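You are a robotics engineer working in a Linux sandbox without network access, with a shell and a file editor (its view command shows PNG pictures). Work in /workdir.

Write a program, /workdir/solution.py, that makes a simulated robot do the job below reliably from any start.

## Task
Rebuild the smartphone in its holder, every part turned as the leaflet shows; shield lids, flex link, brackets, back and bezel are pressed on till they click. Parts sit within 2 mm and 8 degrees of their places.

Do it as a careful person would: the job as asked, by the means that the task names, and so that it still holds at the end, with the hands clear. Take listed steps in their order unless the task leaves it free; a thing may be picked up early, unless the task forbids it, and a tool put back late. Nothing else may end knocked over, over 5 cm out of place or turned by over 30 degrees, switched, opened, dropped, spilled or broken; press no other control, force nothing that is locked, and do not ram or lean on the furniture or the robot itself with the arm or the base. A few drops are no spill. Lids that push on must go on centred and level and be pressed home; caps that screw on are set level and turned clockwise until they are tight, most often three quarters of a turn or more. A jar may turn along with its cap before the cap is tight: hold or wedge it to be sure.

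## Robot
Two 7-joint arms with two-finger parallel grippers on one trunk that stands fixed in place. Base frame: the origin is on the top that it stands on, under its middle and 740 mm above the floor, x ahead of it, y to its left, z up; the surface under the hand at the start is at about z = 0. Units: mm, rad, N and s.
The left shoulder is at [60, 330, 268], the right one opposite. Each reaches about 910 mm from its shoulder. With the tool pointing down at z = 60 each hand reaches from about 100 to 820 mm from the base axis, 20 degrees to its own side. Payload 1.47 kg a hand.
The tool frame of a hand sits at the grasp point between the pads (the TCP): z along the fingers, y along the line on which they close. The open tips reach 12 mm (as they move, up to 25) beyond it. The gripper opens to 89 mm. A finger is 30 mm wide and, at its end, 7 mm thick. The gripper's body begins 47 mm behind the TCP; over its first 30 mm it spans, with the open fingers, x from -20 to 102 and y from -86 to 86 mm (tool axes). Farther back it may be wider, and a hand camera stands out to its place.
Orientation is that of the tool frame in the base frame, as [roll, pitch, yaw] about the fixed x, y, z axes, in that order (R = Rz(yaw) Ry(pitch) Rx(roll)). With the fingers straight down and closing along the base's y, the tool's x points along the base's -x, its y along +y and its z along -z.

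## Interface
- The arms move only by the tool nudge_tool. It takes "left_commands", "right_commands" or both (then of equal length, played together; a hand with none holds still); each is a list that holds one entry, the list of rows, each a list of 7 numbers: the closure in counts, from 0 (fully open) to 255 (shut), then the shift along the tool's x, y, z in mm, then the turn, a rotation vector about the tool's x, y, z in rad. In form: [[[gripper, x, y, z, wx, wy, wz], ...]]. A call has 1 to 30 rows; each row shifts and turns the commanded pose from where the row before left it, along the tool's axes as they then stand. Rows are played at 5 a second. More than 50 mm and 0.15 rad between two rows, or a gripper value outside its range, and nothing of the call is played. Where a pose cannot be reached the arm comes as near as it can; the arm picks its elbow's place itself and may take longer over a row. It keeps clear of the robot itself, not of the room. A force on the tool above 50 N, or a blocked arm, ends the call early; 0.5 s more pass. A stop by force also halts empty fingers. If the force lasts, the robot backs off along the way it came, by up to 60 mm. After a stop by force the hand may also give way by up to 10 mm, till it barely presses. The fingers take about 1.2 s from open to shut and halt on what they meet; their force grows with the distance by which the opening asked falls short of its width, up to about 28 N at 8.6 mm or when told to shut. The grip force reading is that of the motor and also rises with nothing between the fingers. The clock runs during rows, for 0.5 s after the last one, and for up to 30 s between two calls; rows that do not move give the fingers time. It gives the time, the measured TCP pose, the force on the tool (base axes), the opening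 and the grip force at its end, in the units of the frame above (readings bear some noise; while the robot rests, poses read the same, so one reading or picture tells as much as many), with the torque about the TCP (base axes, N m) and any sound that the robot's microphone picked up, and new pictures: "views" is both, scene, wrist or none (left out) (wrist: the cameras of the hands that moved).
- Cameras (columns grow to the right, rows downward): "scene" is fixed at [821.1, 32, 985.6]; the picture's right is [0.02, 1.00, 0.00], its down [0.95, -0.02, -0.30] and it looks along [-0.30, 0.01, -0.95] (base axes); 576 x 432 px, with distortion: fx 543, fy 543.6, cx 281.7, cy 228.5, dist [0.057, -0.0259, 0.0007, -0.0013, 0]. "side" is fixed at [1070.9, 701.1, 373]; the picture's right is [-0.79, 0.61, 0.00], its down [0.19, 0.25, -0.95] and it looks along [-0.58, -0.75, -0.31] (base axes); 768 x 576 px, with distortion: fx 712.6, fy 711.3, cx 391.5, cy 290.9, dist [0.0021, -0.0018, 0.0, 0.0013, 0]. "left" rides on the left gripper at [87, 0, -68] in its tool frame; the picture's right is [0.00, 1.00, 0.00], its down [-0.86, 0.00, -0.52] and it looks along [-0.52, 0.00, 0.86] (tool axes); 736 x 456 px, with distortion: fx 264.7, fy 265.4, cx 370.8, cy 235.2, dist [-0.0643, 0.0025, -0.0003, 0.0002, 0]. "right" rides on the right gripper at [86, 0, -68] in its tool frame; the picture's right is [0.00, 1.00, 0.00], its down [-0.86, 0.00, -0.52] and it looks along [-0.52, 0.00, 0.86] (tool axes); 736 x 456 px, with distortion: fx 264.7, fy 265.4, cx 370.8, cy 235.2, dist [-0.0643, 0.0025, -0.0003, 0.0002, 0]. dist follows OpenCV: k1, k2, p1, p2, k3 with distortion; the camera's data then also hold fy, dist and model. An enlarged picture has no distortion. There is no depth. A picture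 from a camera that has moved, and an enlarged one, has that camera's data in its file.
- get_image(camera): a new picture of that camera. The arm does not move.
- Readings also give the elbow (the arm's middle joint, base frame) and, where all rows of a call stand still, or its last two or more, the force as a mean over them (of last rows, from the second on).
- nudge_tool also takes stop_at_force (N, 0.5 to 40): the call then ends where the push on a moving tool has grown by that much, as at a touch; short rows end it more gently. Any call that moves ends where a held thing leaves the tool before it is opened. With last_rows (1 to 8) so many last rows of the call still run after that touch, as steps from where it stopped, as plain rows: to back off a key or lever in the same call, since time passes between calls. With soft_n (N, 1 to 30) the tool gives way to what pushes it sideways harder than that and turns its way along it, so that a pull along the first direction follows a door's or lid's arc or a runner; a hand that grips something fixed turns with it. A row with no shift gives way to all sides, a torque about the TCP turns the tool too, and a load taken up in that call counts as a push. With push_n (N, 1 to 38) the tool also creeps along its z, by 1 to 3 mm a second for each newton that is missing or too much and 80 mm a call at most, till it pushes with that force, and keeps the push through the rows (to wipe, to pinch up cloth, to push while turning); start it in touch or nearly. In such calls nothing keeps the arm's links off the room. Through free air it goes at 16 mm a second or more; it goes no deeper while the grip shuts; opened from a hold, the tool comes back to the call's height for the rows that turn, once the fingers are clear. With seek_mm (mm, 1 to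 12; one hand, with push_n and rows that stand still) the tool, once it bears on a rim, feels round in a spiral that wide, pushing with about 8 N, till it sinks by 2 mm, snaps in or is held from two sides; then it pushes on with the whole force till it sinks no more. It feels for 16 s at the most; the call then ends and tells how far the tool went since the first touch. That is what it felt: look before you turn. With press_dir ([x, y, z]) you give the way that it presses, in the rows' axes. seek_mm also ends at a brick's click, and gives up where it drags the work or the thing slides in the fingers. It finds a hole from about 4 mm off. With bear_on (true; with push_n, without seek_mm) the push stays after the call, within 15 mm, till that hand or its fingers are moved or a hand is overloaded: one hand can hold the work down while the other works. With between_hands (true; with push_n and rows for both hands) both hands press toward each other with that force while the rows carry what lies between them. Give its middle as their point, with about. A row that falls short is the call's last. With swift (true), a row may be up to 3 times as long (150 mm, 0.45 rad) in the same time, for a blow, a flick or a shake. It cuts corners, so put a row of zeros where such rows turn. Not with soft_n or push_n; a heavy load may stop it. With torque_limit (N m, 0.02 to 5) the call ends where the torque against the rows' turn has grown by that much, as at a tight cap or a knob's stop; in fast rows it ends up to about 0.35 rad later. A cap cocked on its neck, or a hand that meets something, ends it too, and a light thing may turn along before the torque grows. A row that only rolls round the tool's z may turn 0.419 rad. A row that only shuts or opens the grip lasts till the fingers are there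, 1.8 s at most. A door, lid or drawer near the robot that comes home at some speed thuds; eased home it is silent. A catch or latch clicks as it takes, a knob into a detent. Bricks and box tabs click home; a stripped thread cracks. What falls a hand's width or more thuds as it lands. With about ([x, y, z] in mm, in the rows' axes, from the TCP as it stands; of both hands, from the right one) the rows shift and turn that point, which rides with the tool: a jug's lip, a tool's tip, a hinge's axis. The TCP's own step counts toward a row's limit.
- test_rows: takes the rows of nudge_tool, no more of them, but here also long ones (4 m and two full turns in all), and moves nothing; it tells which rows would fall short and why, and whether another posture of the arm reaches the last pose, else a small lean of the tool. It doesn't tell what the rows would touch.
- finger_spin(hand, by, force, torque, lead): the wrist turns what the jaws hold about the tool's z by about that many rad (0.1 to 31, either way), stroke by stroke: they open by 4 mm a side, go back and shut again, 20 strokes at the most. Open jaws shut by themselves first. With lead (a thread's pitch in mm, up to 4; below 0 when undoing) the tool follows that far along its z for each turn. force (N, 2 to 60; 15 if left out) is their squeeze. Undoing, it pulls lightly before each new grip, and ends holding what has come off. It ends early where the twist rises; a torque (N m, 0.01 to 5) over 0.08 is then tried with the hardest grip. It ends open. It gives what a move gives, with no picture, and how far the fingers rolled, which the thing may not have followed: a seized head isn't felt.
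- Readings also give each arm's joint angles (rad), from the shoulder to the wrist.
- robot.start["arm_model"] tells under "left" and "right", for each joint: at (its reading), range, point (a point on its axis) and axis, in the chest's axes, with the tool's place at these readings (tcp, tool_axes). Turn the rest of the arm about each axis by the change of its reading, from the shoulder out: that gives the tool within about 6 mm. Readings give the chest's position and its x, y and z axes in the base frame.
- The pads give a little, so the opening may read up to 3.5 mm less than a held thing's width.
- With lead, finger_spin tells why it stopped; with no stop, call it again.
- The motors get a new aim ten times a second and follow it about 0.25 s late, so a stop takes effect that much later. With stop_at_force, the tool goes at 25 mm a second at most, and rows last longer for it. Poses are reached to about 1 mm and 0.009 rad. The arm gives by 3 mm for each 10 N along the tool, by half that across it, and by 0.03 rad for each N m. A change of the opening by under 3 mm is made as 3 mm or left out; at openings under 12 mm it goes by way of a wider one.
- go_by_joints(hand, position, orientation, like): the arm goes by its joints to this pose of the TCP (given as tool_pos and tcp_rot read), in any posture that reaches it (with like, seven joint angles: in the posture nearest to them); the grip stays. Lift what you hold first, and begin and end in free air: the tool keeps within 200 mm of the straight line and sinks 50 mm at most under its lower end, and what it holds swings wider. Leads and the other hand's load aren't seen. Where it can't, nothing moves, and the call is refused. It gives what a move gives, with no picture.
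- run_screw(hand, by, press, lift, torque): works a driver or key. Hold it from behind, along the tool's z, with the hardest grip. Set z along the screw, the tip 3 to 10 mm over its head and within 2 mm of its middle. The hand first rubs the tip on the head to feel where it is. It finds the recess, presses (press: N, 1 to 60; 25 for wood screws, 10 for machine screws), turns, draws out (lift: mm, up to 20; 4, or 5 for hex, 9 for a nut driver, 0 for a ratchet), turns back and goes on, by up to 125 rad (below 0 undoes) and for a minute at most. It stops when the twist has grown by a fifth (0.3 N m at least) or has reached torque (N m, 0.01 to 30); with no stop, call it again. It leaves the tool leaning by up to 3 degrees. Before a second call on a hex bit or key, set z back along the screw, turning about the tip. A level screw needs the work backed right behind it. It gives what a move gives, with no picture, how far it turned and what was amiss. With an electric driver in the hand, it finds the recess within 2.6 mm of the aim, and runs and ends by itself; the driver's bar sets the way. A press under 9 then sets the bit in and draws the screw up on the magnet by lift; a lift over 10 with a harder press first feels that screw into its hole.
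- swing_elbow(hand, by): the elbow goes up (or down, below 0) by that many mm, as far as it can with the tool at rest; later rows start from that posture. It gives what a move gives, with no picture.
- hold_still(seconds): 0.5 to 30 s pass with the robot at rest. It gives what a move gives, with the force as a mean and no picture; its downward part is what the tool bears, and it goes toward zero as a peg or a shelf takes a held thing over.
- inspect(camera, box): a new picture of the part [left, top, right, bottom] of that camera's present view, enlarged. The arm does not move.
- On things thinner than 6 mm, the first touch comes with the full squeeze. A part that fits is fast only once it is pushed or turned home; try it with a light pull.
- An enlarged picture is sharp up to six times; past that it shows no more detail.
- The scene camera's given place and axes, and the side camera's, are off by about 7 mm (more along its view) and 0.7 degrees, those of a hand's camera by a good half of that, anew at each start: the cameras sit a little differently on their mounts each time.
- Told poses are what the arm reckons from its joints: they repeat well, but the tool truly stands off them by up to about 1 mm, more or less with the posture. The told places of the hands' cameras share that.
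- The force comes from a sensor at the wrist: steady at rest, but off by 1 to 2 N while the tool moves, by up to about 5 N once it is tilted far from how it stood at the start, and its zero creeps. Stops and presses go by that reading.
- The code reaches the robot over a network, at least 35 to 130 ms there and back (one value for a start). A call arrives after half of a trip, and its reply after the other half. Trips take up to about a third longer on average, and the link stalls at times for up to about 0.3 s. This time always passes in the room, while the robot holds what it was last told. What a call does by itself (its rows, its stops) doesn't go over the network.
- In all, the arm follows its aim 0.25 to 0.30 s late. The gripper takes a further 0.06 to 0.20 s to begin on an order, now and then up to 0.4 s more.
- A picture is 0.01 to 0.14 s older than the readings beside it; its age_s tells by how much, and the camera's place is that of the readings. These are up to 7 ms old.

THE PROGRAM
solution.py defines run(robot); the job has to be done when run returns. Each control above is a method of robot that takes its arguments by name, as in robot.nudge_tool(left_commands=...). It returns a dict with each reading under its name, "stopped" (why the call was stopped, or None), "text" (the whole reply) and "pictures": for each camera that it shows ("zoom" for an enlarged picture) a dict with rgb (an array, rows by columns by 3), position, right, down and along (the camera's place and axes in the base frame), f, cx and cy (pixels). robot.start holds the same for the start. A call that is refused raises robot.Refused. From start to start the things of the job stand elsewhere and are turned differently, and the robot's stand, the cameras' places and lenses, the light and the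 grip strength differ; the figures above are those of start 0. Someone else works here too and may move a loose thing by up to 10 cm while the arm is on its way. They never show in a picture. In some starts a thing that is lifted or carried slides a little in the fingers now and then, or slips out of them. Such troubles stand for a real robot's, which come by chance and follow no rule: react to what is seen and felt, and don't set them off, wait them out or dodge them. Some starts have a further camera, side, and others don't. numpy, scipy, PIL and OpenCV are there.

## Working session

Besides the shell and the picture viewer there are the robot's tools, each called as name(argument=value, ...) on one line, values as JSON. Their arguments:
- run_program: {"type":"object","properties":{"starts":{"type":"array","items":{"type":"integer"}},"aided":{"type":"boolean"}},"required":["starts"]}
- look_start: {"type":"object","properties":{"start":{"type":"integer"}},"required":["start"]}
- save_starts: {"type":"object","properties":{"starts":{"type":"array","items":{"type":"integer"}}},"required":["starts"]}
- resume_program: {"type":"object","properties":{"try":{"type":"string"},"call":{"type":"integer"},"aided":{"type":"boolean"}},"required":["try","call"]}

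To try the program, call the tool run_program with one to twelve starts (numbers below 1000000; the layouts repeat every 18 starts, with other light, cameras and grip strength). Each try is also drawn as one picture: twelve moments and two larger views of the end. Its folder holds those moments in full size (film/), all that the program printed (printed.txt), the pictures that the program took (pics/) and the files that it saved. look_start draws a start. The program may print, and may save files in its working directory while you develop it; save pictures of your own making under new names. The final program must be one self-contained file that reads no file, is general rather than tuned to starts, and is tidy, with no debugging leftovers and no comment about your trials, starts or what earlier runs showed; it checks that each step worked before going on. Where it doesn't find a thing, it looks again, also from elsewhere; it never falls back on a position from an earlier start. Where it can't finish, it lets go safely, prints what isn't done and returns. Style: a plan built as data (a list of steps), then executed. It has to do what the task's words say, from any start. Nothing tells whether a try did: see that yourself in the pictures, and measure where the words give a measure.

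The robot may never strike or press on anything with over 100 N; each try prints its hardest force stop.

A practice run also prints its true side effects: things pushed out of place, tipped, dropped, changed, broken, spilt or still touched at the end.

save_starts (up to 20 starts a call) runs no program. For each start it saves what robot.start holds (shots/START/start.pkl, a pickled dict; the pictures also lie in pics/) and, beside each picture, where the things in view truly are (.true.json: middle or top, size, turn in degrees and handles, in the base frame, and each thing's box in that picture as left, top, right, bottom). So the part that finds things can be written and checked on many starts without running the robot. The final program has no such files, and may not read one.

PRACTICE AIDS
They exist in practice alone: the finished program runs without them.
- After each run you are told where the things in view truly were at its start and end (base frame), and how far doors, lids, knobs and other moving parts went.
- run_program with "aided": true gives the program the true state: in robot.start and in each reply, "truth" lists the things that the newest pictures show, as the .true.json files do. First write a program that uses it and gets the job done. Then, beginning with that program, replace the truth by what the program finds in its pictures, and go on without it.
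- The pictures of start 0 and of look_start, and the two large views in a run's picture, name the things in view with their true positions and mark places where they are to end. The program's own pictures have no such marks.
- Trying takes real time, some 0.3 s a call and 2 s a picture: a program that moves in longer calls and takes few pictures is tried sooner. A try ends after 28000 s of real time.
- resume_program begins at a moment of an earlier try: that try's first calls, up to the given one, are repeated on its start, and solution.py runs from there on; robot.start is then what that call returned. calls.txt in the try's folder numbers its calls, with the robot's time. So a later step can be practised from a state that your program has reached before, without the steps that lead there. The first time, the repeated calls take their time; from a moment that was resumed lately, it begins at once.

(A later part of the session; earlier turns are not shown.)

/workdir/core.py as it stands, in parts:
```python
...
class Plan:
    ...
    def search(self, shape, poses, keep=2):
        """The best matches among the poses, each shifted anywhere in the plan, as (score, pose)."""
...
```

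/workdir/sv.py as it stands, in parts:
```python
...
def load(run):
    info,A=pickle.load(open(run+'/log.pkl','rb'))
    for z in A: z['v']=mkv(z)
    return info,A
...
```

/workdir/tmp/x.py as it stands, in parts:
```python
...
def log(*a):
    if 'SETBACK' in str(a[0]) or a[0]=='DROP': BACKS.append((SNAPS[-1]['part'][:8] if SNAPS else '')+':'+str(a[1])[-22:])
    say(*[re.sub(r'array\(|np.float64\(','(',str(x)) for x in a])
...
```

```bash
cd /workdir; cat src/i_job.py
```

```text
# ---------------------------------------------------------------- fitting a part

ATTEMPTS = 12
HARDEST_PRESS = 40.0
GIVE, SIDE_GIVE, SAG = 0.3, 0.15, 0.025      # mm for each N: the arm along and across the tool, and the holder


class Fitter:
    """Brings one part from wherever it lies into its seat."""

    def __init__(self, bench, stock, part):
        self.bench, self.stock, self.part = bench, stock, part
        self.held, self.failed = None, []
        self.moves = self.doubts = self.pushes = 0

    @property
    def arm(self):
        return self.bench.arm

    def run(self):
        part, trouble = self.part, "it would not lie flat"
        for arm in self.bench.arms:
            arm.heard = False
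        for _ in range(ATTEMPTS):
            log('==', part.name, snap(self))  # DEV
            sighting, views = self.stock.seek(part)
            try:
                pose = self.on_frame(sighting, views)
                offset = part.offset(pose)
                if offset < 1.0 + 0.3 * part.clicks and self.doubts < 2:
                    self.doubts += 1
                elif offset < 8 and self.pushes < 4 and (self.failed or not part.tall):
                    self.push_home(pose)
                else:
                    grasp = self.choose(sighting, views[0])
                    self.take(sighting, grasp)
                    if not grasp.seat:
                        self.set_aside(grasp.pitch)
                        continue
                    self.put_in(grasp)
                self.settle()
                self.stock.leads = [lead for lead in self.stock.leads if lead.part is not part]
                self.bench.seated.append(part)
                return
            except Setback as setback:
                trouble = setback
                log('SETBACK', setback)  # DEV
                self.let_go()
        raise Setback(trouble)

    def on_frame(self, sighting, views):
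        """The part's pose in the frame's axes; if it lies on the frame, it is measured against that anew."""
        bench, shape = self.bench, self.part.shape
        if bench.on_holder(sighting.middle, -20):
            views = [bench.tied(view, shape.blocks(sighting.pose)) for view in views]
            if all(views):
                pose, _ = fit(views, shape, bench.frame.inv @ sighting.pose, (1, 1, 1, 0.1, 0.1, 0.1), blocks=bench.built())
                sighting.pose = bench.frame @ pose
                log('  on frame', fmt(Pose(self.part.seat).inv @ pose), round(_, 2))  # DEV
        return bench.frame.inv @ sighting.pose

    def let_go(self):
        """After a setback: set down what the hand still holds, and get clear."""
        arm = self.arm
        if arm.holding:
            self.set_aside(0)
        else:
            arm.grip(min(FULL_WIDTH, arm.width + 4))
            arm.go(raised(arm.aim))

    def choose(self, sighting, view):
        """Pick the arm and the grasp: straight to the seat if the part lies well, else to a bare place first."""
        bench, part, pose = self.bench, self.part, sighting.pose
        around = bench.built(bench.frame) + self.stock.blocks(part)
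        plan = Plan(view, sighting.middle, part.shape.radius + 30, 0.5)
        clutter = plan.clutter(part.shape.bounds(pose)) * (not bench.on_holder(sighting.middle))
        suspects = [(points, plan.sample(clutter, points) + 0.02) for points in self.failed]

        def rated(grasps):
            for grasp in grasps:
                tool = pose @ grasp.tool
                soles = tool(finger_soles(grasp.width, grasp.gap))
                cost = grasp.cost + 2 * max(0, -headroom(soles, around, 1.2) - grasp.spare)
                cost += min(1.5, 60 * plan.sample(clutter, soles[soles[:, 2] < soles[:, 2].min() + 1]).mean())
                cost += max(0, 4 - self.arm.leaflet.distance(soles).min())
                cost += sum(min(4, 8 * np.average(swept(tool, grasp, points), weights=odds)) for points, odds in suspects)
                yield cost, grasp

        def best(grasps):
            winner = np.inf, None, None
            for cost, grasp in sorted(rated(grasps), key=lambda item: item[0]):
                for arm in bench.arms if cost < winner[0] else ():
                    total = cost + 0.2 * (arm is not bench.arm) + arm.strain(pose @ grasp.tool)
                    if grasp.seat and total < winner[0]:
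                        total += arm.strain(bench.frames[arm] @ grasp.seat @ grasp.tool)
                    winner = min(winner, (total, arm, grasp), key=lambda option: option[0])
            return winner

        cost, arm, grasp = best(rough_grasps(part, pose))
        if pose.tilt < 0.07:
            grasps = [*seat_grasps(part, bench.built(), bench.tippy)]
            detour = min(g.cost for g in grasps) + 1.0 + 2 * self.moves + 3 * part.large
            cost, arm, grasp = min((cost + detour, arm, grasp), best(grasps), key=lambda option: option[0])
        if not grasp:
            raise Setback("it lies out of reach")
        log(' choose', arm.side, 'cost', round(cost, 2), round(grasp.cost, 2), 'w', grasp.width, 'tool', fmt(grasp.tool), 'seat', bool(grasp.seat), 'lift', round(grasp.lift, 2), round(grasp.floor, 2), 'pitch', grasp.pitch)  # DEV
        keep('clutter', view, part=part.name, P=pose, G=pose @ grasp.tool, w=grasp.width, chart=np.packbits(clutter > 0), n=clutter.shape)  # DEV
        bench.use(arm)
        return grasp

    def refit(self, pose, within, margin=12):
        """Look at the part, which should be at the pose's height and within that far of it."""
        shape, view = self.part.shape, self.arm.look_at(self.part.shape, pose, margin)
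        blocks = self.bench.built(self.bench.frame) if self.bench.on_holder(pose.p) else []
        starts = pose, search_near(view, shape, pose, within, max(0.4, shape.radius / 60))[1]
        seen, score = max((fit([view], shape, start, (1, 1, 0.02, 0.003, 0.003, 0.05), blocks=blocks) for start in starts),
                          key=lambda item: item[1])
        keep('refit', view, part=self.part.name, P=seen)  # DEV
        log('  refit', seen.p - pose.p, round(score, 2))  # DEV
        if score * colour_score([view], shape, seen, blocks) ** 0.7 < 0.35:
            raise Setback("it is no longer there")
        return seen

    def note_failure(self, grasp, why):
        self.failed.append(self.arm.pose(finger_soles(grasp.width, grasp.gap)))
        raise Setback(why)

    def reach_round(self, pose, grasp):
        """Bring the open fingers down beside the part, gauging their height by touch; gives the part's pose."""
        arm, bench, shape = self.arm, self.bench, self.part.shape
        arm.set_opening(grasp.width + grasp.gap)
        tool = pose @ grasp.tool
        arm.travel(tool.moved(max(20, shape.bounds(pose).corners()[:, 2].max() - lowest(tool) + 15) * Z), tool)
        pose = self.refit(pose, 5)
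        tool = pose @ grasp.tool
        bottom, top = np.sort(shape.bounds(pose).corners()[:, 2])[[0, -1]]
        arm.go(tool.moved((top + 8 - lowest(tool)) * Z))
        if bench.on_holder(pose.p):
            arm.feel(arm.tip_height - tool.p[2] + tip_length(arm.width), stride=1)
        else:
            stand = STAND_HEIGHT * (abs(bottom - STAND_HEIGHT - bench.mat) < 2)
            touched = arm.feel(arm.tip_height - bottom + stand + 2)
            error = min((arm.tip_height + height - bottom for height in (0, stand)), key=abs)
            if touched and grasp.seat and abs(error) < 1.3:
                pose = pose.moved(error * Z)
            log('  touch', touched, round(error, 2), arm.read('force'))  # DEV
        wanted = (pose @ grasp.tool).p[2] - tip_length(arm.width)
        if arm.tip_height > wanted + grasp.spare:
            log('  above wanted', round(arm.tip_height - wanted, 2))  # DEV
            self.note_failure(grasp, "the fingers met something")
        for step in range(3):
            if abs(wanted - arm.tip_height) < 0.5 or (not step and arm.tip_height > wanted):
                break
            arm.rise(np.round(wanted - arm.tip_height))
        log('  depth error', round(wanted - arm.tip_height, 2))  # DEV
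        return pose

    def take(self, sighting, grasp):
        """Pick the part up, and note its pose in the tool's axes."""
        arm, bench, part = self.arm, self.bench, self.part
        pose = self.reach_round(sighting.pose, grasp)
        if grasp.seat:
            pose = self.refit(pose, 1.5)
        if abs(pose.p[2] - STAND_HEIGHT - bench.mat) < 2 and pose.tilt < 0.07 and not bench.on_holder(pose.p):
            self.stock.stands.setdefault(part, pose)
        self.held = arm.pose.inv @ pose
        arm.grip(grasp.width - SQUEEZE)
        log('  shut', arm.width, arm.read('grip_force'), arm.read('force'))  # DEV
        if not (arm.holding and arm.rise(10) and arm.holding):
            self.note_failure(grasp, "the fingers lost it")
        self.stock.clear(sighting)
        self.stock.expect(part, pose)
        self.failed, self.doubts, self.pushes = [], 0, 0
        if grasp.seat:
            if abs(arm.width - grasp.width) > 0.7:
                raise Setback("it sits askew in the fingers")
            grip = Pose((part.body.x, part.body.y, 0))
            squared = turn(-wrap(self.held.yaw, np.pi / 2) * Z) @ self.held.R
            self.held = Pose((self.held @ grip).p * (1, 0, 1), squared) @ grip.inv
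            self.held = self.sight_held(arm.look_at(part.shape, arm.pose @ self.held), 1.0)

    def sight_held(self, view, leeway):
        """The held part's pose as the view has it; it must not have slid by more than leeway."""
        part, held = self.part, self.held
        seen, score = fit([view], part.shape, view.tool @ held, (1, 1, 0.05, 0.02, 0.02, 0.02), (14, 7, 3, 2, 1.5))
        keep('held', view, part=part.name, P=seen)  # DEV
        log('  held', (view.tool.inv @ seen).p - held.p, np.degrees(rotvec_of((view.tool.inv @ seen).R @ held.R.T)), round(score, 2), self.arm.width)  # DEV
        if score < 0.3 or np.linalg.norm((view.tool.inv @ seen).p - held.p) > leeway:
            raise Setback("it slid in the fingers")
        return view.tool.inv @ seen

    def carry(self, goal, low):
        """Travel with the part; if it falls on the way, it is expected under the hand."""
        arm = self.arm
        try:
            arm.travel(goal, low)
        finally:
            if not arm.holding:
                pose = arm.pose @ self.held
                ground = self.bench.frame.p[2] if self.bench.on_holder(pose.p, -20) else self.bench.mat
                self.stock.expect(self.part, flat(*pose.p[:2], ground, pose.yaw))
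        if not arm.holding:
            raise Setback("it slipped out of the fingers")

    def resting_places(self, pitch):
        """Where the held part may be set down, the best first: the cost, the place and the hand's yaw."""
        arm, stand = self.arm, self.stock.stands.get(self.part)
        if stand and not pitch:
            for yaw in stand.yaw - (upright(0, 0, 0, 0) @ self.held).yaw + np.pi * np.arange(2):
                yield -1, stand.p, yaw
        for cost, place in self.stock.bare_places(self.part, arm.pose.p):
            for wrist in (0, 0.5, -0.5, 1, -1, 1.5, -1.5):
                yield cost, np.array([*place[:2], self.bench.mat]), arm.outward(place) + wrist

    def set_aside(self, pitch):
        """Set the held part down on its stand or on a bare place of the mat, with the hand tipped by pitch."""
        arm, bench, shape, held = self.arm, self.bench, self.part.shape, self.held
        things = bench.built(bench.frame) + self.stock.blocks(self.part)
        things += [Block(Pose(place), np.full(3, 8)) for place, _ in self.stock.spots]
        best = np.inf, None, None
        for cost, place, yaw in self.resting_places(pitch):
            if cost < best[0]:
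                tool = upright(0, 0, 0, yaw, -pitch)
                bottom = min(lowest(tool), shape.bounds(tool @ held).corners()[:, 2].min())
                tool = tool.moved((*(place - (tool @ held)(shape.middle))[:2], place[2] - bottom))
                cost += max(0, 6 - min(np.min(thing.distance(tool(HAND[:, :3])) - HAND[:, 3]) for thing in things))
                if cost < best[0]:
                    best = min(best, (cost + arm.strain(tool), tool, place), key=lambda item: item[0])
        cost, tool, place = best
        if not tool:
            raise Setback("there is no bare place for it")
        log(' aside', round(cost, 2), fmt(tool))  # DEV
        self.moves += 1
        self.carry(tool.moved(8 * Z), tool)
        touched = arm.feel(16)
        log('  down', touched, arm.pose.p - tool.p, arm.read('force'), arm.read('joint angles'))  # DEV
        pose = arm.pose @ held
        arm.grip(min(FULL_WIDTH, arm.width + 6))
        self.stock.expect(self.part, flat(*pose(shape.middle)[:2], place[2], pose.yaw))
        arm.go(raised(arm.aim))

    def steer(self, goal, tolerance):
        arm = self.arm
        for _ in range(5):
            error, shift, rotvec = best_step(arm.pose, self.held, goal, self.part)
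            log('     steer', round(self.part.misfit(arm.pose @ self.held, goal), 2), round(error, 2), shift, np.round(rotvec / ANGLE_STEP))  # DEV
            if self.part.misfit(arm.pose @ self.held, goal) < max(tolerance, error + 0.03) and not shift[2]:
                return
            arm.play([arm.aim.moved(shift, rotvec)], still=2)

    def over_seat(self, grasp, hover):
        """Carry the part over its seat; gives the seat's exact pose."""
        arm, bench, part = self.arm, self.bench, self.part
        for _ in range(2):
            tool = bench.frame @ grasp.seat @ self.held.inv
            self.carry(tool.moved((hover + 5) * Z), tool)
            view = arm.look_at(part.shape, arm.pose @ self.held, 30)
            seen = arm.pose @ self.sight_held(view, 0.6)
            frame = bench.sight_frame(view, part.shape.blocks(seen))
            if frame:
                keep('seat', view, part=part.name, P=seen, F=frame)  # DEV
                return frame @ grasp.seat
            bench.use(bench.other)
            try:
                bench.find_holder()
            finally:
                bench.use(arm)
        raise Setback("the holder keeps moving")

    def put_in(self, grasp):
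        """Lower the part into its seat as far as the fingers allow, and let it go."""
        arm, part = self.arm, self.part
        clear = max(part.rim, grasp.lift)
        hover = grasp.floor if grasp.floor > clear else clear + 1.5
        seat = self.over_seat(grasp, hover)
        self.stock.expect(part, seat)
        for attempt in range(8):
            tolerance = 0.15 + 0.03 * attempt
            self.steer(seat.moved(hover * Z), tolerance)
            free, pose = arm.read("force")[2], arm.pose @ self.held
            log('  steered', fmt(seat.inv @ pose))  # DEV
            for _ in range(int(np.clip(hover - grasp.floor + 0.5, 0, 7))):
                arm.rise(-1)
                pose = arm.pose @ self.held
                if arm.read("force")[2] - free > 1.5 or not arm.holding:
                    break
            log('     down', (seat.inv @ pose).p, round(part.misfit(pose, seat), 2), round(arm.read("force")[2] - free, 1))  # DEV
            if (seat.inv @ pose).p[2] < part.rim - 0.9 or part.misfit(pose, seat) < tolerance + 0.15 or not arm.holding:
                break
            arm.rise(2)
        arm.grip(grasp.width + RELEASE_GAP)
        arm.rise(25)

    def check(self):
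        """See that the part is at its seat; gives how far off it is."""
        offset = self.bench.sight_seat(self.bench.examine(self.part), self.part)
        if offset > 2.6:
            raise Setback("it is not at its seat")
        return offset

    def push_home(self, pose):
        """Push a part that lies on the rim of its seat from the side, till it drops in."""
        arm, bench, part = self.arm, self.bench, self.part
        self.pushes += 1
        self.stock.expect(part, bench.frame @ Pose(part.seat))
        strokes = sorted(strokes_on(part, pose, bench.built()), key=lambda stroke: -stroke[0])[:12]
        merit, start, end = max(strokes, key=lambda stroke: stroke[0] - 0.3 * arm.strain(bench.frame @ stroke[1]))
        arm.set_opening(0)
        arm.travel((bench.frame @ start).moved(12 * Z), bench.frame @ start)
        frame = bench.sight_frame(arm.look_at(FRAME, bench.frame), part.shape.blocks(bench.frame @ pose))
        if not frame:
            raise Setback("the holder has moved")
        start, end = frame @ start, frame @ end
        drop = np.floor(arm.tip_height - start.p[2] + tip_length(0))
        log('  push', fmt(Pose(part.seat).inv @ pose), round(merit, 2), fmt(frame.inv @ start), round(arm.tip_height - drop - frame.p[2], 2))  # DEV
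        if not arm.go(arm.aim.moved(-drop * Z), stride=2, stop_at_force=2.5):
            raise Setback("the fingers met something")
        low, ahead, free = arm.aim, unit(end.p - start.p), arm.read("force")
        for _ in range(20):
            if (arm.pose.p - end.p) @ ahead > 0.2 * self.pushes or np.linalg.norm(arm.read("force") - free) > 9:
                break
            arm.go(arm.aim.moved(ahead), still=2)
            log('  pushed', round((arm.pose.p - end.p) @ ahead, 2), arm.read('force') - free, arm.reply['stopped'])  # DEV
        arm.go(low, low.moved(28 * Z), still=0)

    def press(self, spot):
        """Press with the shut fingers, ever harder if the part is to click; gives its height over its seat.

        The arm bends sideways under the load, so each step also gives way to the sideways force.
        """
        arm, part, frame = self.arm, self.part, self.bench.frame
        top = np.add(part.seat, (*spot, part.top))
        options = sorted(presses_on(top, self.bench.built()), key=lambda option: -option[1])[:8]
        tool = frame @ max(options, key=lambda option: option[1] - 0.3 * arm.strain(frame @ option[0]))[0]
        arm.set_opening(0)
        arm.travel(tool.moved(7 * Z), tool)
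        free = arm.read("force")
        arm.feel(10, stride=1)
        start = arm.aim
        for steps_left in range(14 if part.clicks else 1, -1, -1):
            force = arm.read("force") - free
            height = frame.inv((*arm.pose.p[:2], arm.tip_height))[2] - top[2] + SAG * force[2]
            step = min(2.0, GIVE * ((HARDEST_PRESS if part.clicks else 7) - force[2]))
            if start is arm.aim: log('     touch', round(height, 2), force)  # DEV
            if arm.heard or height > 2.8 or step < 0.5 or not steps_left:
                break
            arm.play([arm.aim.moved((*(1.5 * SIDE_GIVE * force[:2]), -step))], still=2)
        log('     press', round(height, 2), force, arm.heard, arm.reply['stopped'] or '')  # DEV
        arm.go(start, start.moved(25 * Z), still=0)
        return height

    def settle(self):
        """Make sure that the part is home: by its click if it has one, else by sight."""
        offset = self.check()
        if self.part.clicks:
            heights = [self.press(spot) for spot in self.part.spots if not self.arm.heard]
            home = self.arm.heard or (self.doubts and max(heights) < 0.35)
        else:
            if 1.0 < offset < 1.9:
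                self.press((0, 0))
                offset = self.check()
            home = offset < 1.0 + 0.3 * self.doubts
        if not home:
            raise Setback("it did not go home")
```

```bash
cd /workdir; cat src/j_plan.py x_base.py x_drop.py x_resume.py mkres.py lg.sh build.sh ed.py lv.py
```

```text
# ---------------------------------------------------------------- the plan

def make_plan(bench, stock):
    """The job as a list of steps: what each achieves, how often it is tried, and its action with the arguments."""
    def fit_part(part):
        Fitter(bench, stock, part).run()

    def review():
        displaced = bench.displaced()
        for part in displaced:
            bench.seated.remove(part)
            stock.expect(part, bench.frame @ Pose(part.seat))
        for part in displaced:
            fit_part(part)

    plan = [("find the leaflet", 1, bench.find_leaflet), ("find the holder", 2, bench.find_holder)]
    for arm in bench.arms:
        plan += [(f"gauge the {arm.side} camera", 3, bench.calibrate, arm.side),
                 (f"gauge the {arm.side} finger tips", 3, bench.gauge_tips)]
        plan += [("survey the table", 2, stock.survey, y) for y in STATIONS if y * arm.sign > 0]
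    for panel in LEAFLET:
        plan += [(f"fit the {part.name}", 1, fit_part, part) for part in panel]
        if BACK not in panel and BEZEL not in panel:
            plan.append(("check the parts in the frame", 1, review))
    return plan


def carry_out(step):
    """Gives what went wrong at the last try, or None when the step is done."""
    _, tries, action, *arguments = step
    trouble = None
    for _ in range(tries):
        try:
            return action(*arguments)
        except Setback as setback:
            trouble = setback
            log('STEP SETBACK', setback)  # DEV
    return trouble


def withdraw(bench):
    """Set down whatever a hand holds, and park both."""
    for arm in sorted(bench.arms, key=lambda each: each is not bench.arm):
        if arm.holding:
            arm.feel(arm.tip_height + 2)
            arm.grip(arm.width + 6)
        try:
            bench.park(arm)
        except Setback:
            arm.rise(100)


def run(robot):
    bench = Bench(robot)
    plan = make_plan(bench, Stock(bench))
    for number, step in enumerate(plan):
        trouble = carry_out(step)
        if trouble:
            print(f"Could not {step[0]}: {trouble}.")
            print("Not done:", "; ".join(dict.fromkeys(later[0] for later in plan[number:])))
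            break
    else:
        print("The phone is rebuilt.")
    withdraw(bench)


import pickle,time,sys,re
np.set_printoptions(precision=2,suppress=True,linewidth=200)
def fmt(p): return f'{p.p} {np.degrees(rotvec_of(p.R)).round(1)}'
LOG=[]
OUT=[]
def say(*a,**k):
    if not OUT: OUT.append(open('log.txt','w'))
    print(*a,**k,file=OUT[0],flush=True)
BACKS=[]
def log(*a):
    if 'SETBACK' in str(a[0]) or a[0]=='DROP': BACKS.append((SNAPS[-1]['part'][:8] if SNAPS else '')+':'+str(a[1])[-22:])
    say(*[re.sub(r'array\(|np.float64\(','(',str(x)) for x in a])
def keep(tag,v,**k):
    LOG.append(dict(tag=tag,rgb=cv2.imencode('.jpg',np.clip(v.rgb,0,255).astype(np.uint8),[1,95])[1],pose=(v.pose.p,v.pose.R),f=v.f,centre=v.centre,tool=(v.tool.p,v.tool.R),blocks=[(b.pose.p,b.pose.R,b.half) for b in v.blocks],**{n:(x.p,x.R) if isinstance(x,Pose) else x for n,x in k.items()}))
    if tag not in('zoom',): say(f'[{len(LOG)-1}]',end='')
SEEN=set()
def odd(r):
    for l in r['text'].split('\n'):
        if not re.match(r'(t:|left_|right_|chest|truth|(left|right) joints allow)',l) and 'changed by as much as was asked' not in l:
            k=re.sub(r'[-\d.]+','#',l)
            if k not in SEEN or re.search('heard|leant|left the tool|stopped|short',l): SEEN.add(k); say('      TEXT',r.get('t'),l[:300])
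SNAPS=[]
def pp(p): return (p.p.tolist(),p.R.tolist())
def snap(f):
    b,s=f.bench,f.stock; t=max(a.reply.get('t',0) for a in b.arms)
    SNAPS.append(dict(t=t,part=f.part.name,arm=b.arm.side,arms=[(pp(a.camera),float(a.zoom),float(a.tip_error),pp(b.frames[a])) for a in b.arms],leaf=(pp(b.arm.leaflet.pose),b.arm.leaflet.half.tolist()),
      seated=[p.name for p in b.seated],leads=[(l.part.name,pp(l.pose),float(l.score)) for l in s.leads],stands={p.name:pp(q) for p,q in s.stands.items()},bare=[(p.tolist(),float(r)) for p,r in s.bare]))
    return t
real_run=run
def run(robot):
    t0=time.time(); c0=time.process_time()
    try: real_run(robot)
    finally: pickle.dump(LOG,open('log.pkl','wb')); pickle.dump(SNAPS,open('snaps.pkl','wb')); print('real',round(time.time()-t0),'cpu',round(time.process_time()-c0),len(BACKS),'setbacks',*BACKS[:6],sep=' | ')

# practice only: let go of parts on the way, to exercise the recovery
RNG=None; DROPS={}
_carry=Fitter.carry
def carry(self,goal,low):
    global RNG
    arm=self.arm
    if RNG is None: RNG=np.random.default_rng(int(abs(arm.robot.start['left_tool_pos'][0]*1000+arm.robot.start['right_tool_pos'][1]*77+arm.camera.p[0]*1e4))+SEED)
    if self.bench.on_holder(goal.p) and not DROPS.get(self.part) and RNG.random()<RATE:
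        DROPS[self.part]=1
        a,b=raised(arm.aim),raised(goal); t=RNG.uniform(.35,1.0); d=unit(b.p-a.p)
        mid=a.moved(t*(b.p-a.p)-20*d,t*rotvec_of(b.R@a.R.T))
        if arm.strain(mid)<5:
            _carry(self,mid,mid); c=arm.closure
            arm.set_opening(min(FULL_WIDTH,arm.width+5)); arm.go(mid.moved(30*d),stride=15,still=2)
            pose=arm.pose@self.held
            self.stock.expect(self.part,flat(*pose.p[:2],self.bench.frame.p[2] if self.bench.on_holder(pose.p,-20) else self.bench.mat,pose.yaw))
            log('DROP',self.part.name,round(t,2),self.bench.frame.inv(pose.p))
            raise Setback('dropped for practice')
    _carry(self,goal,low)
Fitter.carry=carry

MODEL={'left': {'at': [0.64438, -0.42377, -0.2995, 2.29511, -0.12776, 1.25559, -2.73144], 'range': [[-3.05433, 3.05433], [-2.02458, 2.05949], [-3.05433, 3.05433], [-0.05236, 3.15905], [-3.05433, 3.05433], [-1.65806, 3.10669], [-3.05433, 3.05433]], 'point': [[60.0, 330.0, 0.0], [60.0, 330.0, 0.0], [-36.3, 402.4, 267.1], [9.5, 387.3, 287.7], [334.0, 257.1, 254.8], [334.0, 257.1, 254.8], [403.7, 226.8, 157.8]], 'axis': [[0.0, 0.0, -1.0], [0.6007, 0.7994, 0.0], [0.3288, -0.247, -0.9115], [0.3591, 0.9254, -0.1213], [-0.8721, 0.379, 0.3097], [0.3985, 0.9172, -0.0001], [-0.0003, 0.0003, 1.0]], 'slides': [False, False, False, False, False, False, False], 'tcp': [403.8, 226.7, 8.0], 'tool_axes': [[-1.0, -0.0003, -0.0003], [-0.0003, 1.0, -0.0003], [0.0003, -0.0003, -1.0]]}, 'right': {'at': [1.43658, -0.44, -0.89797, 2.20034, -0.35954, 1.24704, -2.43526], 'range': [[-3.05433, 3.05433], [-2.02458, 2.05949], [-3.05433, 3.05433], [-0.05236, 3.15905], [-3.05433, 3.05433], [-1.65806, 3.10669], [-3.05433, 3.05433]], 'point': [[60.0, -330.0, 0.0], [60.0, -330.0, 0.0], [43.3, -453.7, 265.1], [87.9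, -429.8, 279.1], [370.1, -224.7, 238.9], [370.1, -224.7, 238.9], [428.0, -175.4, 141.9]], 'axis': [[0.0, 0.0, 1.0], [-0.991, 0.1339, 0.0], [-0.057, -0.4221, 0.9048], [-0.5228, 0.7847, 0.3331], [0.7211, 0.6155, -0.3181], [-0.6494, 0.7605, -0.0006], [0.0003, -0.0005, -1.0]], 'slides': [False, False, False, False, False, False, False], 'tcp': [428.0, -175.5, -7.9], 'tool_axes': [[-1.0, -0.0005, -0.0003], [-0.0005, 1.0, -0.0005], [0.0003, -0.0005, -1.0]]}}

class Proxy:
    def __init__(s,r):
        s.r=r; s.start=dict(r.start); s.start.setdefault('arm_model',MODEL)
        s.start['pictures']={h:r.get_image(camera=h)['pictures'][h] for h in('left','right')}
    def __getattr__(s,n): return getattr(s.r,n)
_plan=make_plan
def make_plan(bench,stock):
    by={p.name:p for p in PARTS}
    for a,(cam,zoom,tip,fr) in zip(bench.arms,S['arms']):
        a.camera,a.zoom,a.tip_error=Pose(*cam),zoom,tip; bench.frames[a]=Pose(*fr); a.leaflet=Block(Pose(*S['leaf'][0]),np.array(S['leaf'][1]))
        if a.side==S['arm']: bench.arm=a
    bench.seated=[by[n] for n in S['seated']]
    stock.leads=[Sighting(by[n],Pose(*p),sc) for n,p,sc in S['leads']]; stock.stands={by[n]:Pose(*p) for n,p in S['stands'].items()}; stock.bare=[(np.array(p),r) for p,r in S['bare']]
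    plan=_plan(bench,stock); names=[s[0] for s in plan]
    return [s for s in plan[names.index('fit the '+S['part']):names.index('fit the '+TO)+1] if s[0][8:] not in S['seated']]
_run=run
def run(robot): _run(Proxy(robot))
# mkres.py RUN TIME TO [extra files]: builds solution.py to resume at the attempt that began at TIME; prints the call number
import sys,pickle,os
run,t,to=sys.argv[1],float(sys.argv[2]),sys.argv[3]
S=min(pickle.load(open(f'runs/{run}/snaps.pkl','rb')),key=lambda s:abs(s['t']-t))
n=max(int(l.split()[0]) for l in open(f'runs/{run}/calls.txt') if l[0].isdigit() and float(l.split()[1])<=S['t']+.06 and 'inspect' not in l)
open('tmp/x_state.py','w').write(f'\nS={S!r}\nTO={to!r}\n')
os.system('sh b.sh tmp/x_state.py x_resume.py '+' '.join(sys.argv[4:])); print(S['part'],S['t'],'call',n)
# lg.sh RUN PATTERN N [skip]: filtered log from the first line matching PATTERN
grep -v "steer " runs/$1/log.txt | sed -E 's/   frame \[[^]]*\] [-0-9.]+ [0-9.]+$//' | grep -v '^\s*\(\[[0-9]*\]\)*\s*$' | awk "/$2/{f=1} f" | sed -E 's/stopped \((left|right) hand\): the held thing left the tool.*/LEFT-TOOL/; s/ +/ /g' | tail -n +${4:-1} | head -$3 | cut -c1-${W:-190}
cd /workdir; cat src/[a-y]_*.py > core.py; cat core.py $1 > solution.py
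def sub(f,a,b,n=1):
    f='/workdir/src/'+f; s=open(f).read(); assert s.count(a)>=1,(f,a); open(f,'w').write(s.replace(a,b) if n==0 else s.replace(a,b,n))
def cut(f,a,b,new):
    f='/workdir/src/'+f; s=open(f).read(); i=s.index(a); j=s.index(b,i) if b else len(s); open(f,'w').write(s[:i]+new+s[j:])
from dv import *
import sys
BY={p.name:p for p in PARTS}
def mk(z):
    v=View.__new__(View); v.pose=Pose(*z['pose']); v.f=z['f']; v.centre=z['centre']; v.rgb=(z['rgb'] if z['rgb'].ndim==3 else cv2.imdecode(z['rgb'],1)).astype(np.float32); v.size=np.array(v.rgb.shape[1::-1]); v.blocks=[Block(Pose(p,R),h) for p,R,h in z.get('blocks',[])]; v.tool=Pose(*z['tool']); return v
def sheet(run,sel,n=4,fx=.6,name='a',over=True,gamma=.7):
    A=pickle.load(open(run+'/log.pkl','rb')); ims=[]
    for i,z in enumerate(A):
        if not sel(i,z): continue
        v=mk(z); im=draw(v,BY[z['part']].shape,Pose(*z['P'])) if over and 'P' in z else v.rgb
        im=(255*(im/255)**gamma).astype(np.uint8); cv2.putText(im,f"{i} {z['tag']} {z.get('part','')}",(5,25),0,.9,(255,0,0),2); ims.append(im)
    show(name,cv2.resize(tile(ims,n),None,fx=fx,fy=fx,interpolation=cv2.INTER_AREA))
```

```bash
cd /workdir; python - <<'E'
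import re,glob,collections
C=collections.Counter(); N=collections.Counter(); S=collections.defaultdict(list); D=collections.defaultdict(list)
for f in sorted(glob.glob('runs/037_*/log.txt')):
    part=None; first=False; last=None
    for l in open(f):
        m=re.search(r'== (.*) [\d.]+$',l)
        if m: part=m.group(1); first=False
        if '     down' in l: last=l; first=True; D[part].append(1)
        m=re.search(r'  seat (.*?) \[(.*?)\] \[(.*?)\] ([\d.]+) ([-\d.]+)',l)
        if m and first and m.group(1)==part:
            first=False; N[part]+=1; d=re.search(r'down \[(.*?)\] ([\d.]+) ([-\d.]+)',last)
            S[part].append((float(m.group(4)),f[14:16],m.group(2),d.groups()))
        if 'SETBACK' in l: C[part,l.split('SETBACK')[1].strip()[:40]]+=1
for p in S:
    print(p,N[p],'downs',len(D[p]),np if 0 else sorted(round(s[0],1) for s in S[p]))
    for s in S[p]:
        if s[0]>(1.6 if p in('back','bezel','flex link') or 'lid' in p or 'brack' in p else 1): print('      ',s)
for k,v in C.items(): print(k,v)
E
```

```text
earpiece 12 downs 25 [0.1, 0.1, 0.2, 0.2, 0.2, 0.2, 0.3, 0.3, 0.3, 0.3, 0.4, 0.4]
front camera 12 downs 22 [0.1, 0.1, 0.1, 0.2, 0.2, 0.2, 0.2, 0.2, 0.2, 0.2, 0.4, 0.4]
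wide camera 12 downs 25 [0.4, 0.6, 0.7, 0.7, 0.7, 0.8, 0.8, 0.8, 0.8, 0.9, 1.0, 2.1]
       (2.08, '48', ' 0.17 -1.9   0.77', ('0.34 0.16 2.45', '0.34', '1.8'))
main camera 11 downs 23 [0.7, 0.8, 0.8, 0.8, 0.8, 0.9, 0.9, 1.0, 1.0, 1.1, 1.2]
       (1.07, '43', '-0.33 -0.54 -0.57', (' 0.28 -0.06  2.56', '0.29', '2.7'))
       (1.16, '47', '-0.62 -0.21 -0.49', ('-0.03 -0.16  2.66', '0.16', '2.8'))
charging board 11 downs 27 [0.1, 0.2, 0.2, 0.2, 0.2, 0.2, 0.3, 0.3, 0.3, 0.4, 1.7]
       (1.67, '43', '-0.19  1.07  1.44', ('-0.02  0.15  2.59', '0.17', '2.6'))
headphone jack 12 downs 30 [0.3, 0.3, 0.3, 0.4, 0.4, 0.4, 0.4, 0.4, 0.4, 0.5, 0.5, 2.0]
       (2.01, '38', '-0.32 -1.82  0.73', (' 0.02 -0.21  1.35', '0.24', '2.1'))
ringer 11 downs 28 [0.2, 0.2, 0.2, 0.2, 0.2, 0.3, 0.3, 0.4, 0.4, 0.4, 0.4]
vibration unit 11 downs 21 [0.1, 0.2, 0.2, 0.2, 0.2, 0.2, 0.2, 0.4, 0.4, 0.4, 0.6]
antenna 10 downs 19 [0.2, 0.2, 0.2, 0.2, 0.2, 0.2, 0.2, 0.3, 0.3, 0.4]
fingerprint sensor 10 downs 17 [0.3, 0.3, 0.3, 0.3, 0.3, 0.3, 0.3, 0.3, 0.4, 0.4]
main board 10 downs 19 [0.1, 0.2, 0.2, 0.2, 0.2, 0.2, 0.3, 0.3, 0.4, 1.6]
       (1.6, '43', ' 1.12 -0.01  1.27', (' 0.27 -0.    2.84', '0.28', '2.5'))
battery 10 downs 15 [0.3, 0.3, 0.3, 0.3, 0.4, 0.8, 0.8, 0.8, 0.9, 1.4]
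       (1.4, '50', '-0.04  0.08  0.93', (' 0.2  -0.12  5.44', '0.26', '0.0'))
small shield lid 10 downs 23 [0.9, 1.0, 1.0, 1.0, 1.0, 1.1, 1.1, 1.1, 1.2, 1.4]
large shield lid 9 downs 17 [0.8, 0.9, 1.0, 1.0, 1.0, 1.0, 1.0, 1.1, 1.3]
flex link 8 downs 22 [0.8, 0.8, 0.9, 0.9, 1.1, 1.2, 1.2, 1.3]
black bracket 9 downs 28 [1.4, 1.4, 1.5, 1.6, 1.6, 1.7, 1.9, 2.1, 2.5]
       (1.61, '37', '-0.21  1.28  2.28', ('0.06 0.04 2.67', '0.14', '2.4'))
       (2.5, '37', '-0.3  -0.95  1.55', (' 0.13 -0.03  2.84', '0.15', '1.7'))
       (1.85, '45', '-0.64  1.32  2.  ', ('-0.65  1.09  3.01', '1.13', '2.5'))
       (2.12, '47', '-0.03 -1.73  1.71', ('0.46 0.7  1.42', '0.75', '2.7'))
       (1.74, '50', '-0.23  0.96  2.41', ('-0.09 -0.06  2.54', '0.16', '2.6'))
silver bracket 8 downs 12 [0.9, 0.9, 1.0, 1.0, 1.0, 1.0, 1.2, 1.2]
back 6 downs 17 [0.9, 0.9, 1.1, 1.1, 1.2, 1.4]
bezel 6 downs 12 [0.6, 0.7, 0.7, 0.7, 0.8, 0.9]
('black bracket', 'it did not go home') 1
('headphone jack', 'it did not go home') 1
('antenna', 'it is no longer there') 14
('ringer', 'the left arm was stopped: stopped (left ') 1
('vibration unit', 'it slid in the fingers') 1
('flex link', 'the left arm was stopped: stopped (left ') 1
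('flex link', 'the fingers met something') 12
('antenna', 'the fingers lost it') 1
('small shield lid', 'it did not go home') 1
('small shield lid', 'the fingers met something') 11
('small shield lid', 'it is not at its seat') 1
('earpiece', 'the fingers lost it') 3
('earpiece', 'it is no longer there') 1
('back', 'it slid in the fingers') 10
('back', 'the left arm was stopped: stopped (left ') 3
('main camera', 'the right arm was stopped: stopped (righ') 3
('main camera', 'the fingers lost it') 2
('main camera', 'it is no longer there') 5
('wide camera', 'it did not go home') 1
('wide camera', 'the fingers met something') 2
('silver bracket', 'the fingers lost it') 1
('ringer', 'the fingers met something') 1
('antenna', 'the right arm was stopped: stopped (righ') 1
('back', 'the fingers met something') 6
('front camera', 'the right arm was stopped: stopped (righ') 1
('front camera', 'it is no longer there') 1
('wide camera', 'the left arm was stopped: stopped (left ') 1
('wide camera', 'the fingers lost it') 1
('headphone jack', 'the left arm was stopped: stopped (left ') 1
('fingerprint sensor', 'it slid in the fingers') 1
('back', 'the left arm was stopped: stopped in row') 1
```

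```bash
cd /workdir; W=230 sh lg.sh 037_start46 "== main cam" 45; ls runs/037_start46 runs/037_start46/pics | head -20; python - <<'E'
import json
print(json.dumps(json.load(open('/workdir/shots/0/pics/000_scene.true.json')))[:900])
E
```

```text
== main camera 380.6
[69][70] close main camera [ 652.1 -276.02 8.27] [('main came', ([ 652.7, -275.7, 8. ]), 0, (0.79))]
 choose right cost 2.64 2.54 w 14 tool [-9. 0. 26.93] [180. -0. 0.] seat True lift 2.3 -inf pitch 0.0
[71][72] refit [ 0.03 -0.25 0. ] 0.78
 touch True 0.08 [-0.4 0.1 2.9]
 depth error -0.12
[73] refit [0.13 0.14 0. ] 0.79
 shut 14.0 16.4 [0.4 0.2 0.3]
[74] held [-0.04 0.3 -0. ] [-0.37 -0.32 0.49] 0.63 14.0
 TEXT 404.9 LEFT-TOOL
SETBACK the right arm was stopped: LEFT-TOOL
== main camera 408.0
[75][76] close main camera [ 649.88 -212.34 8. ] [('main came', ([ 662.21, -205.8 , 12.94]), 0, (0.29))]
[77] close main camera [ 649.88 -212.34 8. ] [('main came', ([ 662.83, -205.04, 8.33]), 178, (0.55))]
 choose right cost 0.44 0.44 w 14 tool [ -0.3 9.25 -21.79] [-0.8 1.9 90. ] seat False lift 0.0 0.0 pitch 1.25
[78][79] refit [-0.14 0.08 0. ] 0.93
 touch True -0.06 [-0.8 0.4 2.7]
 depth error -0.4
 shut 12.1 0.5 [-0.6 0.7 4.3]
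SETBACK the fingers lost it
== main camera 437.5
[80][81] close main camera [ 662.83 -205.04 8.33] [('main came', ([ 662.35, -205.2 , 9.25]), 0, (0.23))]
[82] close main camera [ 662.83 -205.04 8.33] [('main came', ([ 663.01, -204.85, 8.59]), 175, (0.52))]
 choose right cost 4.4 0.68 w 14 tool [ -1.17 -13.13 -20.3 ] [ -5.3 -0.9 -90. ] seat False lift 0.0 0.0 pitch 1.25
[83][84] refit [-0.4 0.23 0. ] 0.75
 touch True 0.3 [1.6 0.7 2.3]
 depth error -0.26
 shut 14.0 16.5 [-0.1 0.6 0.1]
 aside 1.22 [ 604.05 -318.28 30.66] [ 85.3 -80.7 61.6]
 TEXT 467.7 LEFT-TOOL
SETBACK the right arm was stopped: LEFT-TOOL
== main camera 470.7
[85][86] close main camera [ 623.86 -232.86 8. ] []
[87] close main camera [ 623.86 -232.86 8. ] [('main came', ([ 605.88, -246.72, 4.86]), 88, (-0.03))]
[88]survey -232.85838481692258 59 [('antenna', ([ 440., -156.]), 1.0), ('fingerpri', ([ 515., -308.]), 0.97), ('large shi', ([ 611., -131.]), 0.94), ('main came', ([ 661., -221.]), 0.94), ('small shi', ([ 610., -191.]), 0.89), ('m
[94][95] close main camera [ 661.01 -221.44 6.85] [('main came', ([ 660.47, -220.91, 8.51]), 0, (0.66))]
[96] close main camera [ 661.01 -221.44 6.85] [('main came', ([ 660.5 , -220.92, 7.6 ]), 0, (0.61))]
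 choose right cost 4.04 2.54 w 14 tool [ 9. -0. 26.93] [180. -0. 0.] seat True lift 2.3 -inf pitch 0.0
[97][98] refit [-0.85 0.36 0. ] 0.77
 touch True 0.51 [-1. 0.4 2.8]
 depth error 0.01
[99] refit [ 0.49 -0.06 0. ] 0.82
 shut 14.0 16.5 [-0.3 0.5 0. ]
[100] held [-0.15 0.3 0. ] [-0.25 -0.87 0.02] 0.62 14.0
 TEXT 537.7 LEFT-TOOL
runs/037_start46:
calls.txt
film
film.png
log.pkl
log.txt
pics
printed.txt
snaps.pkl
solution.py

runs/037_start46/pics:
000_left.json
000_left.png
000_right.json
000_right.png
000_scene.json
000_scene.png
000_side.json
000_side.png
{"time_s": 0.0, "things": [{"name": "clamped phone frame", "centre": [576.0, 9.0, 18.0], "size": [110.0, 190.0, 28.0], "yaw": 94.0, "tilt": 0, "foot_top_z": [4.0, 32.0], "box": [232, 213, 298, 319]}, {"name": "main camera", "centre": [452.0, 124.0, 7.0], "size": [14.0, 14.0, 7.0], "yaw": -127.0, "tilt": 0, "foot_top_z": [4.0, 11.0], "box": [318, 198, 328, 207]}, {"name": "wide camera", "centre": [397.0, 40.0, 7.0], "size": [12.0, 12.0, 7.0], "yaw": 41.0, "tilt": 0, "foot_top_z": [4.0, 11.0], "box": [275, 173, 283, 181]}, {"name": "front camera", "centre": [495.0, -181.0, 7.0], "size": [8.0, 10.0, 6.0], "yaw": -97.0, "tilt": 0, "foot_top_z": [4.0, 10.0], "box": [161, 223, 166, 229]}, {"name": "earpiece", "centre": [403.0, 88.0, 7.0], "size": [12.0, 9.0, 5.0], "yaw": 114.0, "tilt": 0, "foot_top_z": [4.0, 9.0], "box": [300, 176, 308, 183]}, {"name": "ringer module", "centre": [663.0, 93.0, 
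```

```bash
cd /workdir; for s in 37 45 47 50 44; do echo "--- $s"; W=170 sh lg.sh 037_start$s "== black br" 60 | awk '/== silver/{exit} {print}' | grep -v "steered" | head -24; done
```

```text
--- 37
== black bracket 1262.3
[213][214] close black bracket [400.49 140.11 16.63] [('black bra', ([400.7 , 140.12, 16.69]), 0, (0.89))]
 choose left cost 0.91 0.91 w 59.4 tool [ 0. 6. 22.79] [127.3 127.3 0. ] seat True lift 0.2 -inf pitch 0.0
[215][216] refit [ 0.05 -0.02 -0. ] 0.86
 touch True 0.1 [0.7 0.3 2.7]
 depth error 0.31
[217] refit [ 0.26 0.07 -0. ] 0.88
 shut 59.5 15.9 [ 1.6 -0.1 -0.5]
[218] held [0.09 0.05 0. ] [-0.19 0.78 0.13] 0.96 59.5
[219] held [0.1 0. 0. ] [0.04 0.42 0.06] 0.88 59.5
 down [0.06 0.04 2.67] 0.14 2.4
[222] seat black bracket [-0.21 1.28 2.28] [-1.6 -0. 0.2] 1.61 0.76
 touch 1.67 [ 1.2 -0.3 2.3]
 press 1.36 [-3.1 2.2 37.3] False 
SETBACK it did not go home
== black bracket 1331.6
[223][224] close black bracket [537.84 0.41 33.82] [('black bra', ([536.46, -0.37, 35.34]), 0, (0.72))]
 on frame [-1.1 2.23 1.17] [ -2.4 -3. -178.4] 0.9
 choose left cost 1.04 1.04 w 59.4 tool [ 0. 9. 22.79] [127.3 127.3 0. ] seat True lift 0.0 -inf pitch 0.0
[225][226] refit [0.24 0.01 0. ] 0.68
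 depth error 0.38
[227] refit [0.07 0.05 0. ] 0.76
 shut 59.5 18.8 [1.6 0.1 0.4]
[228] held [0.54 0.14 0.02] [ 0.7 -0.77 -0.67] 0.65 59.5
--- 45
== black bracket 1724.7
[288][289] close black bracket [399.68 139.8 15.21] [('black bra', ([398.89, 140.65, 16.35]), 0, (0.85))]
 choose left cost 0.91 0.91 w 59.4 tool [-0. -6. 22.79] [ 127.3 -127.3 -0. ] seat True lift 0.2 -inf pitch 0.0
[290][291] refit [ 0.22 -0.06 -0. ] 0.88
 touch True -0.45 [-1. 0.4 2.7]
 depth error -0.14
[292] refit [-0.47 0.11 -0. ] 0.87
 shut 59.6 18.2 [-0.2 -0.2 0.2]
[293] held [0.13 0.14 0. ] [ 0.2 0.46 -0.24] 0.98 59.6
[294] held [ 0.29 -0.02 0. ] [0.04 0.67 0.04] 0.86 59.6
 down [-0.83 2.93 2.45] 3.18 1.8
 down [ 0.34 -1.79 1.84] 1.9 2.4
 down [0.08 0.53 2.7 ] 0.64 1.8
 down [-0.29 0.38 2.76] 0.5 2.5
 down [-0.89 -0.1 1.74] 0.92 2.2
 down [-0.41 -1.36 2.07] 1.48 1.9
 down [-0.2 -1.03 1.81] 1.07 3.0
 down [-0.65 1.09 3.01] 1.13 2.5
[297] seat black bracket [-0.64 1.32 2. ] [-2.5 1. 0.1] 1.85 0.72
 touch 1.46 [0.3 0. 2.1]
 TEXT 1859.8 heard: snap
 press 0.13 [ 0.1 3.2 12.7] True 
--- 47
== black bracket 1149.0
[211][212] close black bracket [399.88 240.15 15.28] [('black bra', ([399.52, 239.6 , 15.67]), 0, (0.9))]
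 choose left cost 0.91 0.91 w 59.4 tool [ 0. 6. 22.79] [127.3 127.3 0. ] seat True lift 0.2 -inf pitch 0.0
[213][214] refit [-0.05 -0.07 -0. ] 0.75
 touch True 0.41 [-0.2 -1.4 2. ]
 depth error 0.25
[215] refit [ 0.38 -0.23 -0. ] 0.84
 shut 59.6 16.7 [-0.1 0.9 -0.6]
[216] held [-0.03 0.21 0. ] [ 0.01 0.85 -0.2 ] 1.0 59.6
[217] held [ 0.05 -0.02 0. ] [0.02 0.3 0. ] 0.78 59.6
 down [ 0.15 -0.36 2.84] 0.37 1.6
 down [0.21 1.18 1.57] 1.19 2.9
 down [ 0.17 -0.63 2.88] 0.69 2.6
 down [-0.01 0.75 1.44] 0.75 2.8
 down [0.45 0.94 1.31] 0.95 3.5
 down [0.26 0.82 1.31] 0.88 3.0
 down [0.24 0.93 1.46] 0.98 2.7
 down [0.46 0.7 1.42] 0.75 2.7
[220] seat black bracket [-0.03 -1.73 1.71] [-3.7 0.4 -0.7] 2.12 0.94
 touch 0.96 [-0.4 -0.4 2.5]
 TEXT 1265.2 heard: snap
 press 0.01 [-3.2 1.7 8.4] True 
--- 50
== black bracket 1275.8
[218][219] close black bracket [400.33 189.83 16.65] [('black bra', ([399.79, 189.61, 16.18]), 0, (0.92))]
 choose left cost 0.91 0.91 w 59.4 tool [ 0. 6. 22.79] [127.3 127.3 0. ] seat True lift 0.2 -inf pitch 0.0
[220][221] refit [ 0.29 -0.18 0. ] 0.86
 touch True 0.13 [-0.5 0.3 3.4]
 depth error 0.06
[222] refit [ 0.17 0.2 -0. ] 0.89
 shut 59.6 18.5 [ 0.4 -0.2 0.1]
[223] held [0.32 0.04 0. ] [ 0.04 0.77 -0.06] 0.98 59.6
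[224] held [ 0.08 -0. 0. ] [0.09 0.33 0. ] 0.88 59.6
 down [ 0.23 -0.2 2.68] 0.31 2.6
 down [-0.09 -0.06 2.54] 0.16 2.6
[227] seat black bracket [-0.23 0.96 2.41] [-1.5 -0.2 0.3] 1.74 0.75
 touch 1.19 [-0.1 -0.3 0.5]
 TEXT 1336.5 heard: snap
 press 0.1 [-3.6 1.6 9. ] True 
--- 44
== black bracket 1210.7
[211][212] close black bracket [400.21 140.31 17.23] [('black bra', ([400.24, 139.66, 16.42]), 0, (0.86))]
 choose left cost 0.91 0.91 w 59.4 tool [ 0. 6. 22.79] [ 127.3 -127.3 -0. ] seat True lift 0.2 -inf pitch 0.0
[213][214] refit [-0.12 -0.09 -0. ] 0.81
 touch True -0.22 [-0.4 0.3 3.2]
 depth error 0.18
[215] refit [ 0.18 0.07 -0. ] 0.82
 shut 59.5 16.2 [0.6 0. 0.3]
[216] held [0.14 0.11 0. ] [-0.12 0.81 -0.19] 0.97 59.5
[217] held [0.08 0.01 0. ] [0.04 0.22 0.02] 0.93 59.5
 down [-0.39 0.12 1.65] 0.43 2.9
 down [-0.06 0.05 1.57] 0.07 3.0
[220] seat black bracket [-0.11 -0.61 1.76] [ 3.5 0.4 -0.2] 1.55 0.74
 touch 1.49 [-0.2 0.3 2.3]
 TEXT 1286.6 heard: snap
 press 0.19 [-2.6 1.7 10.3] True 
```

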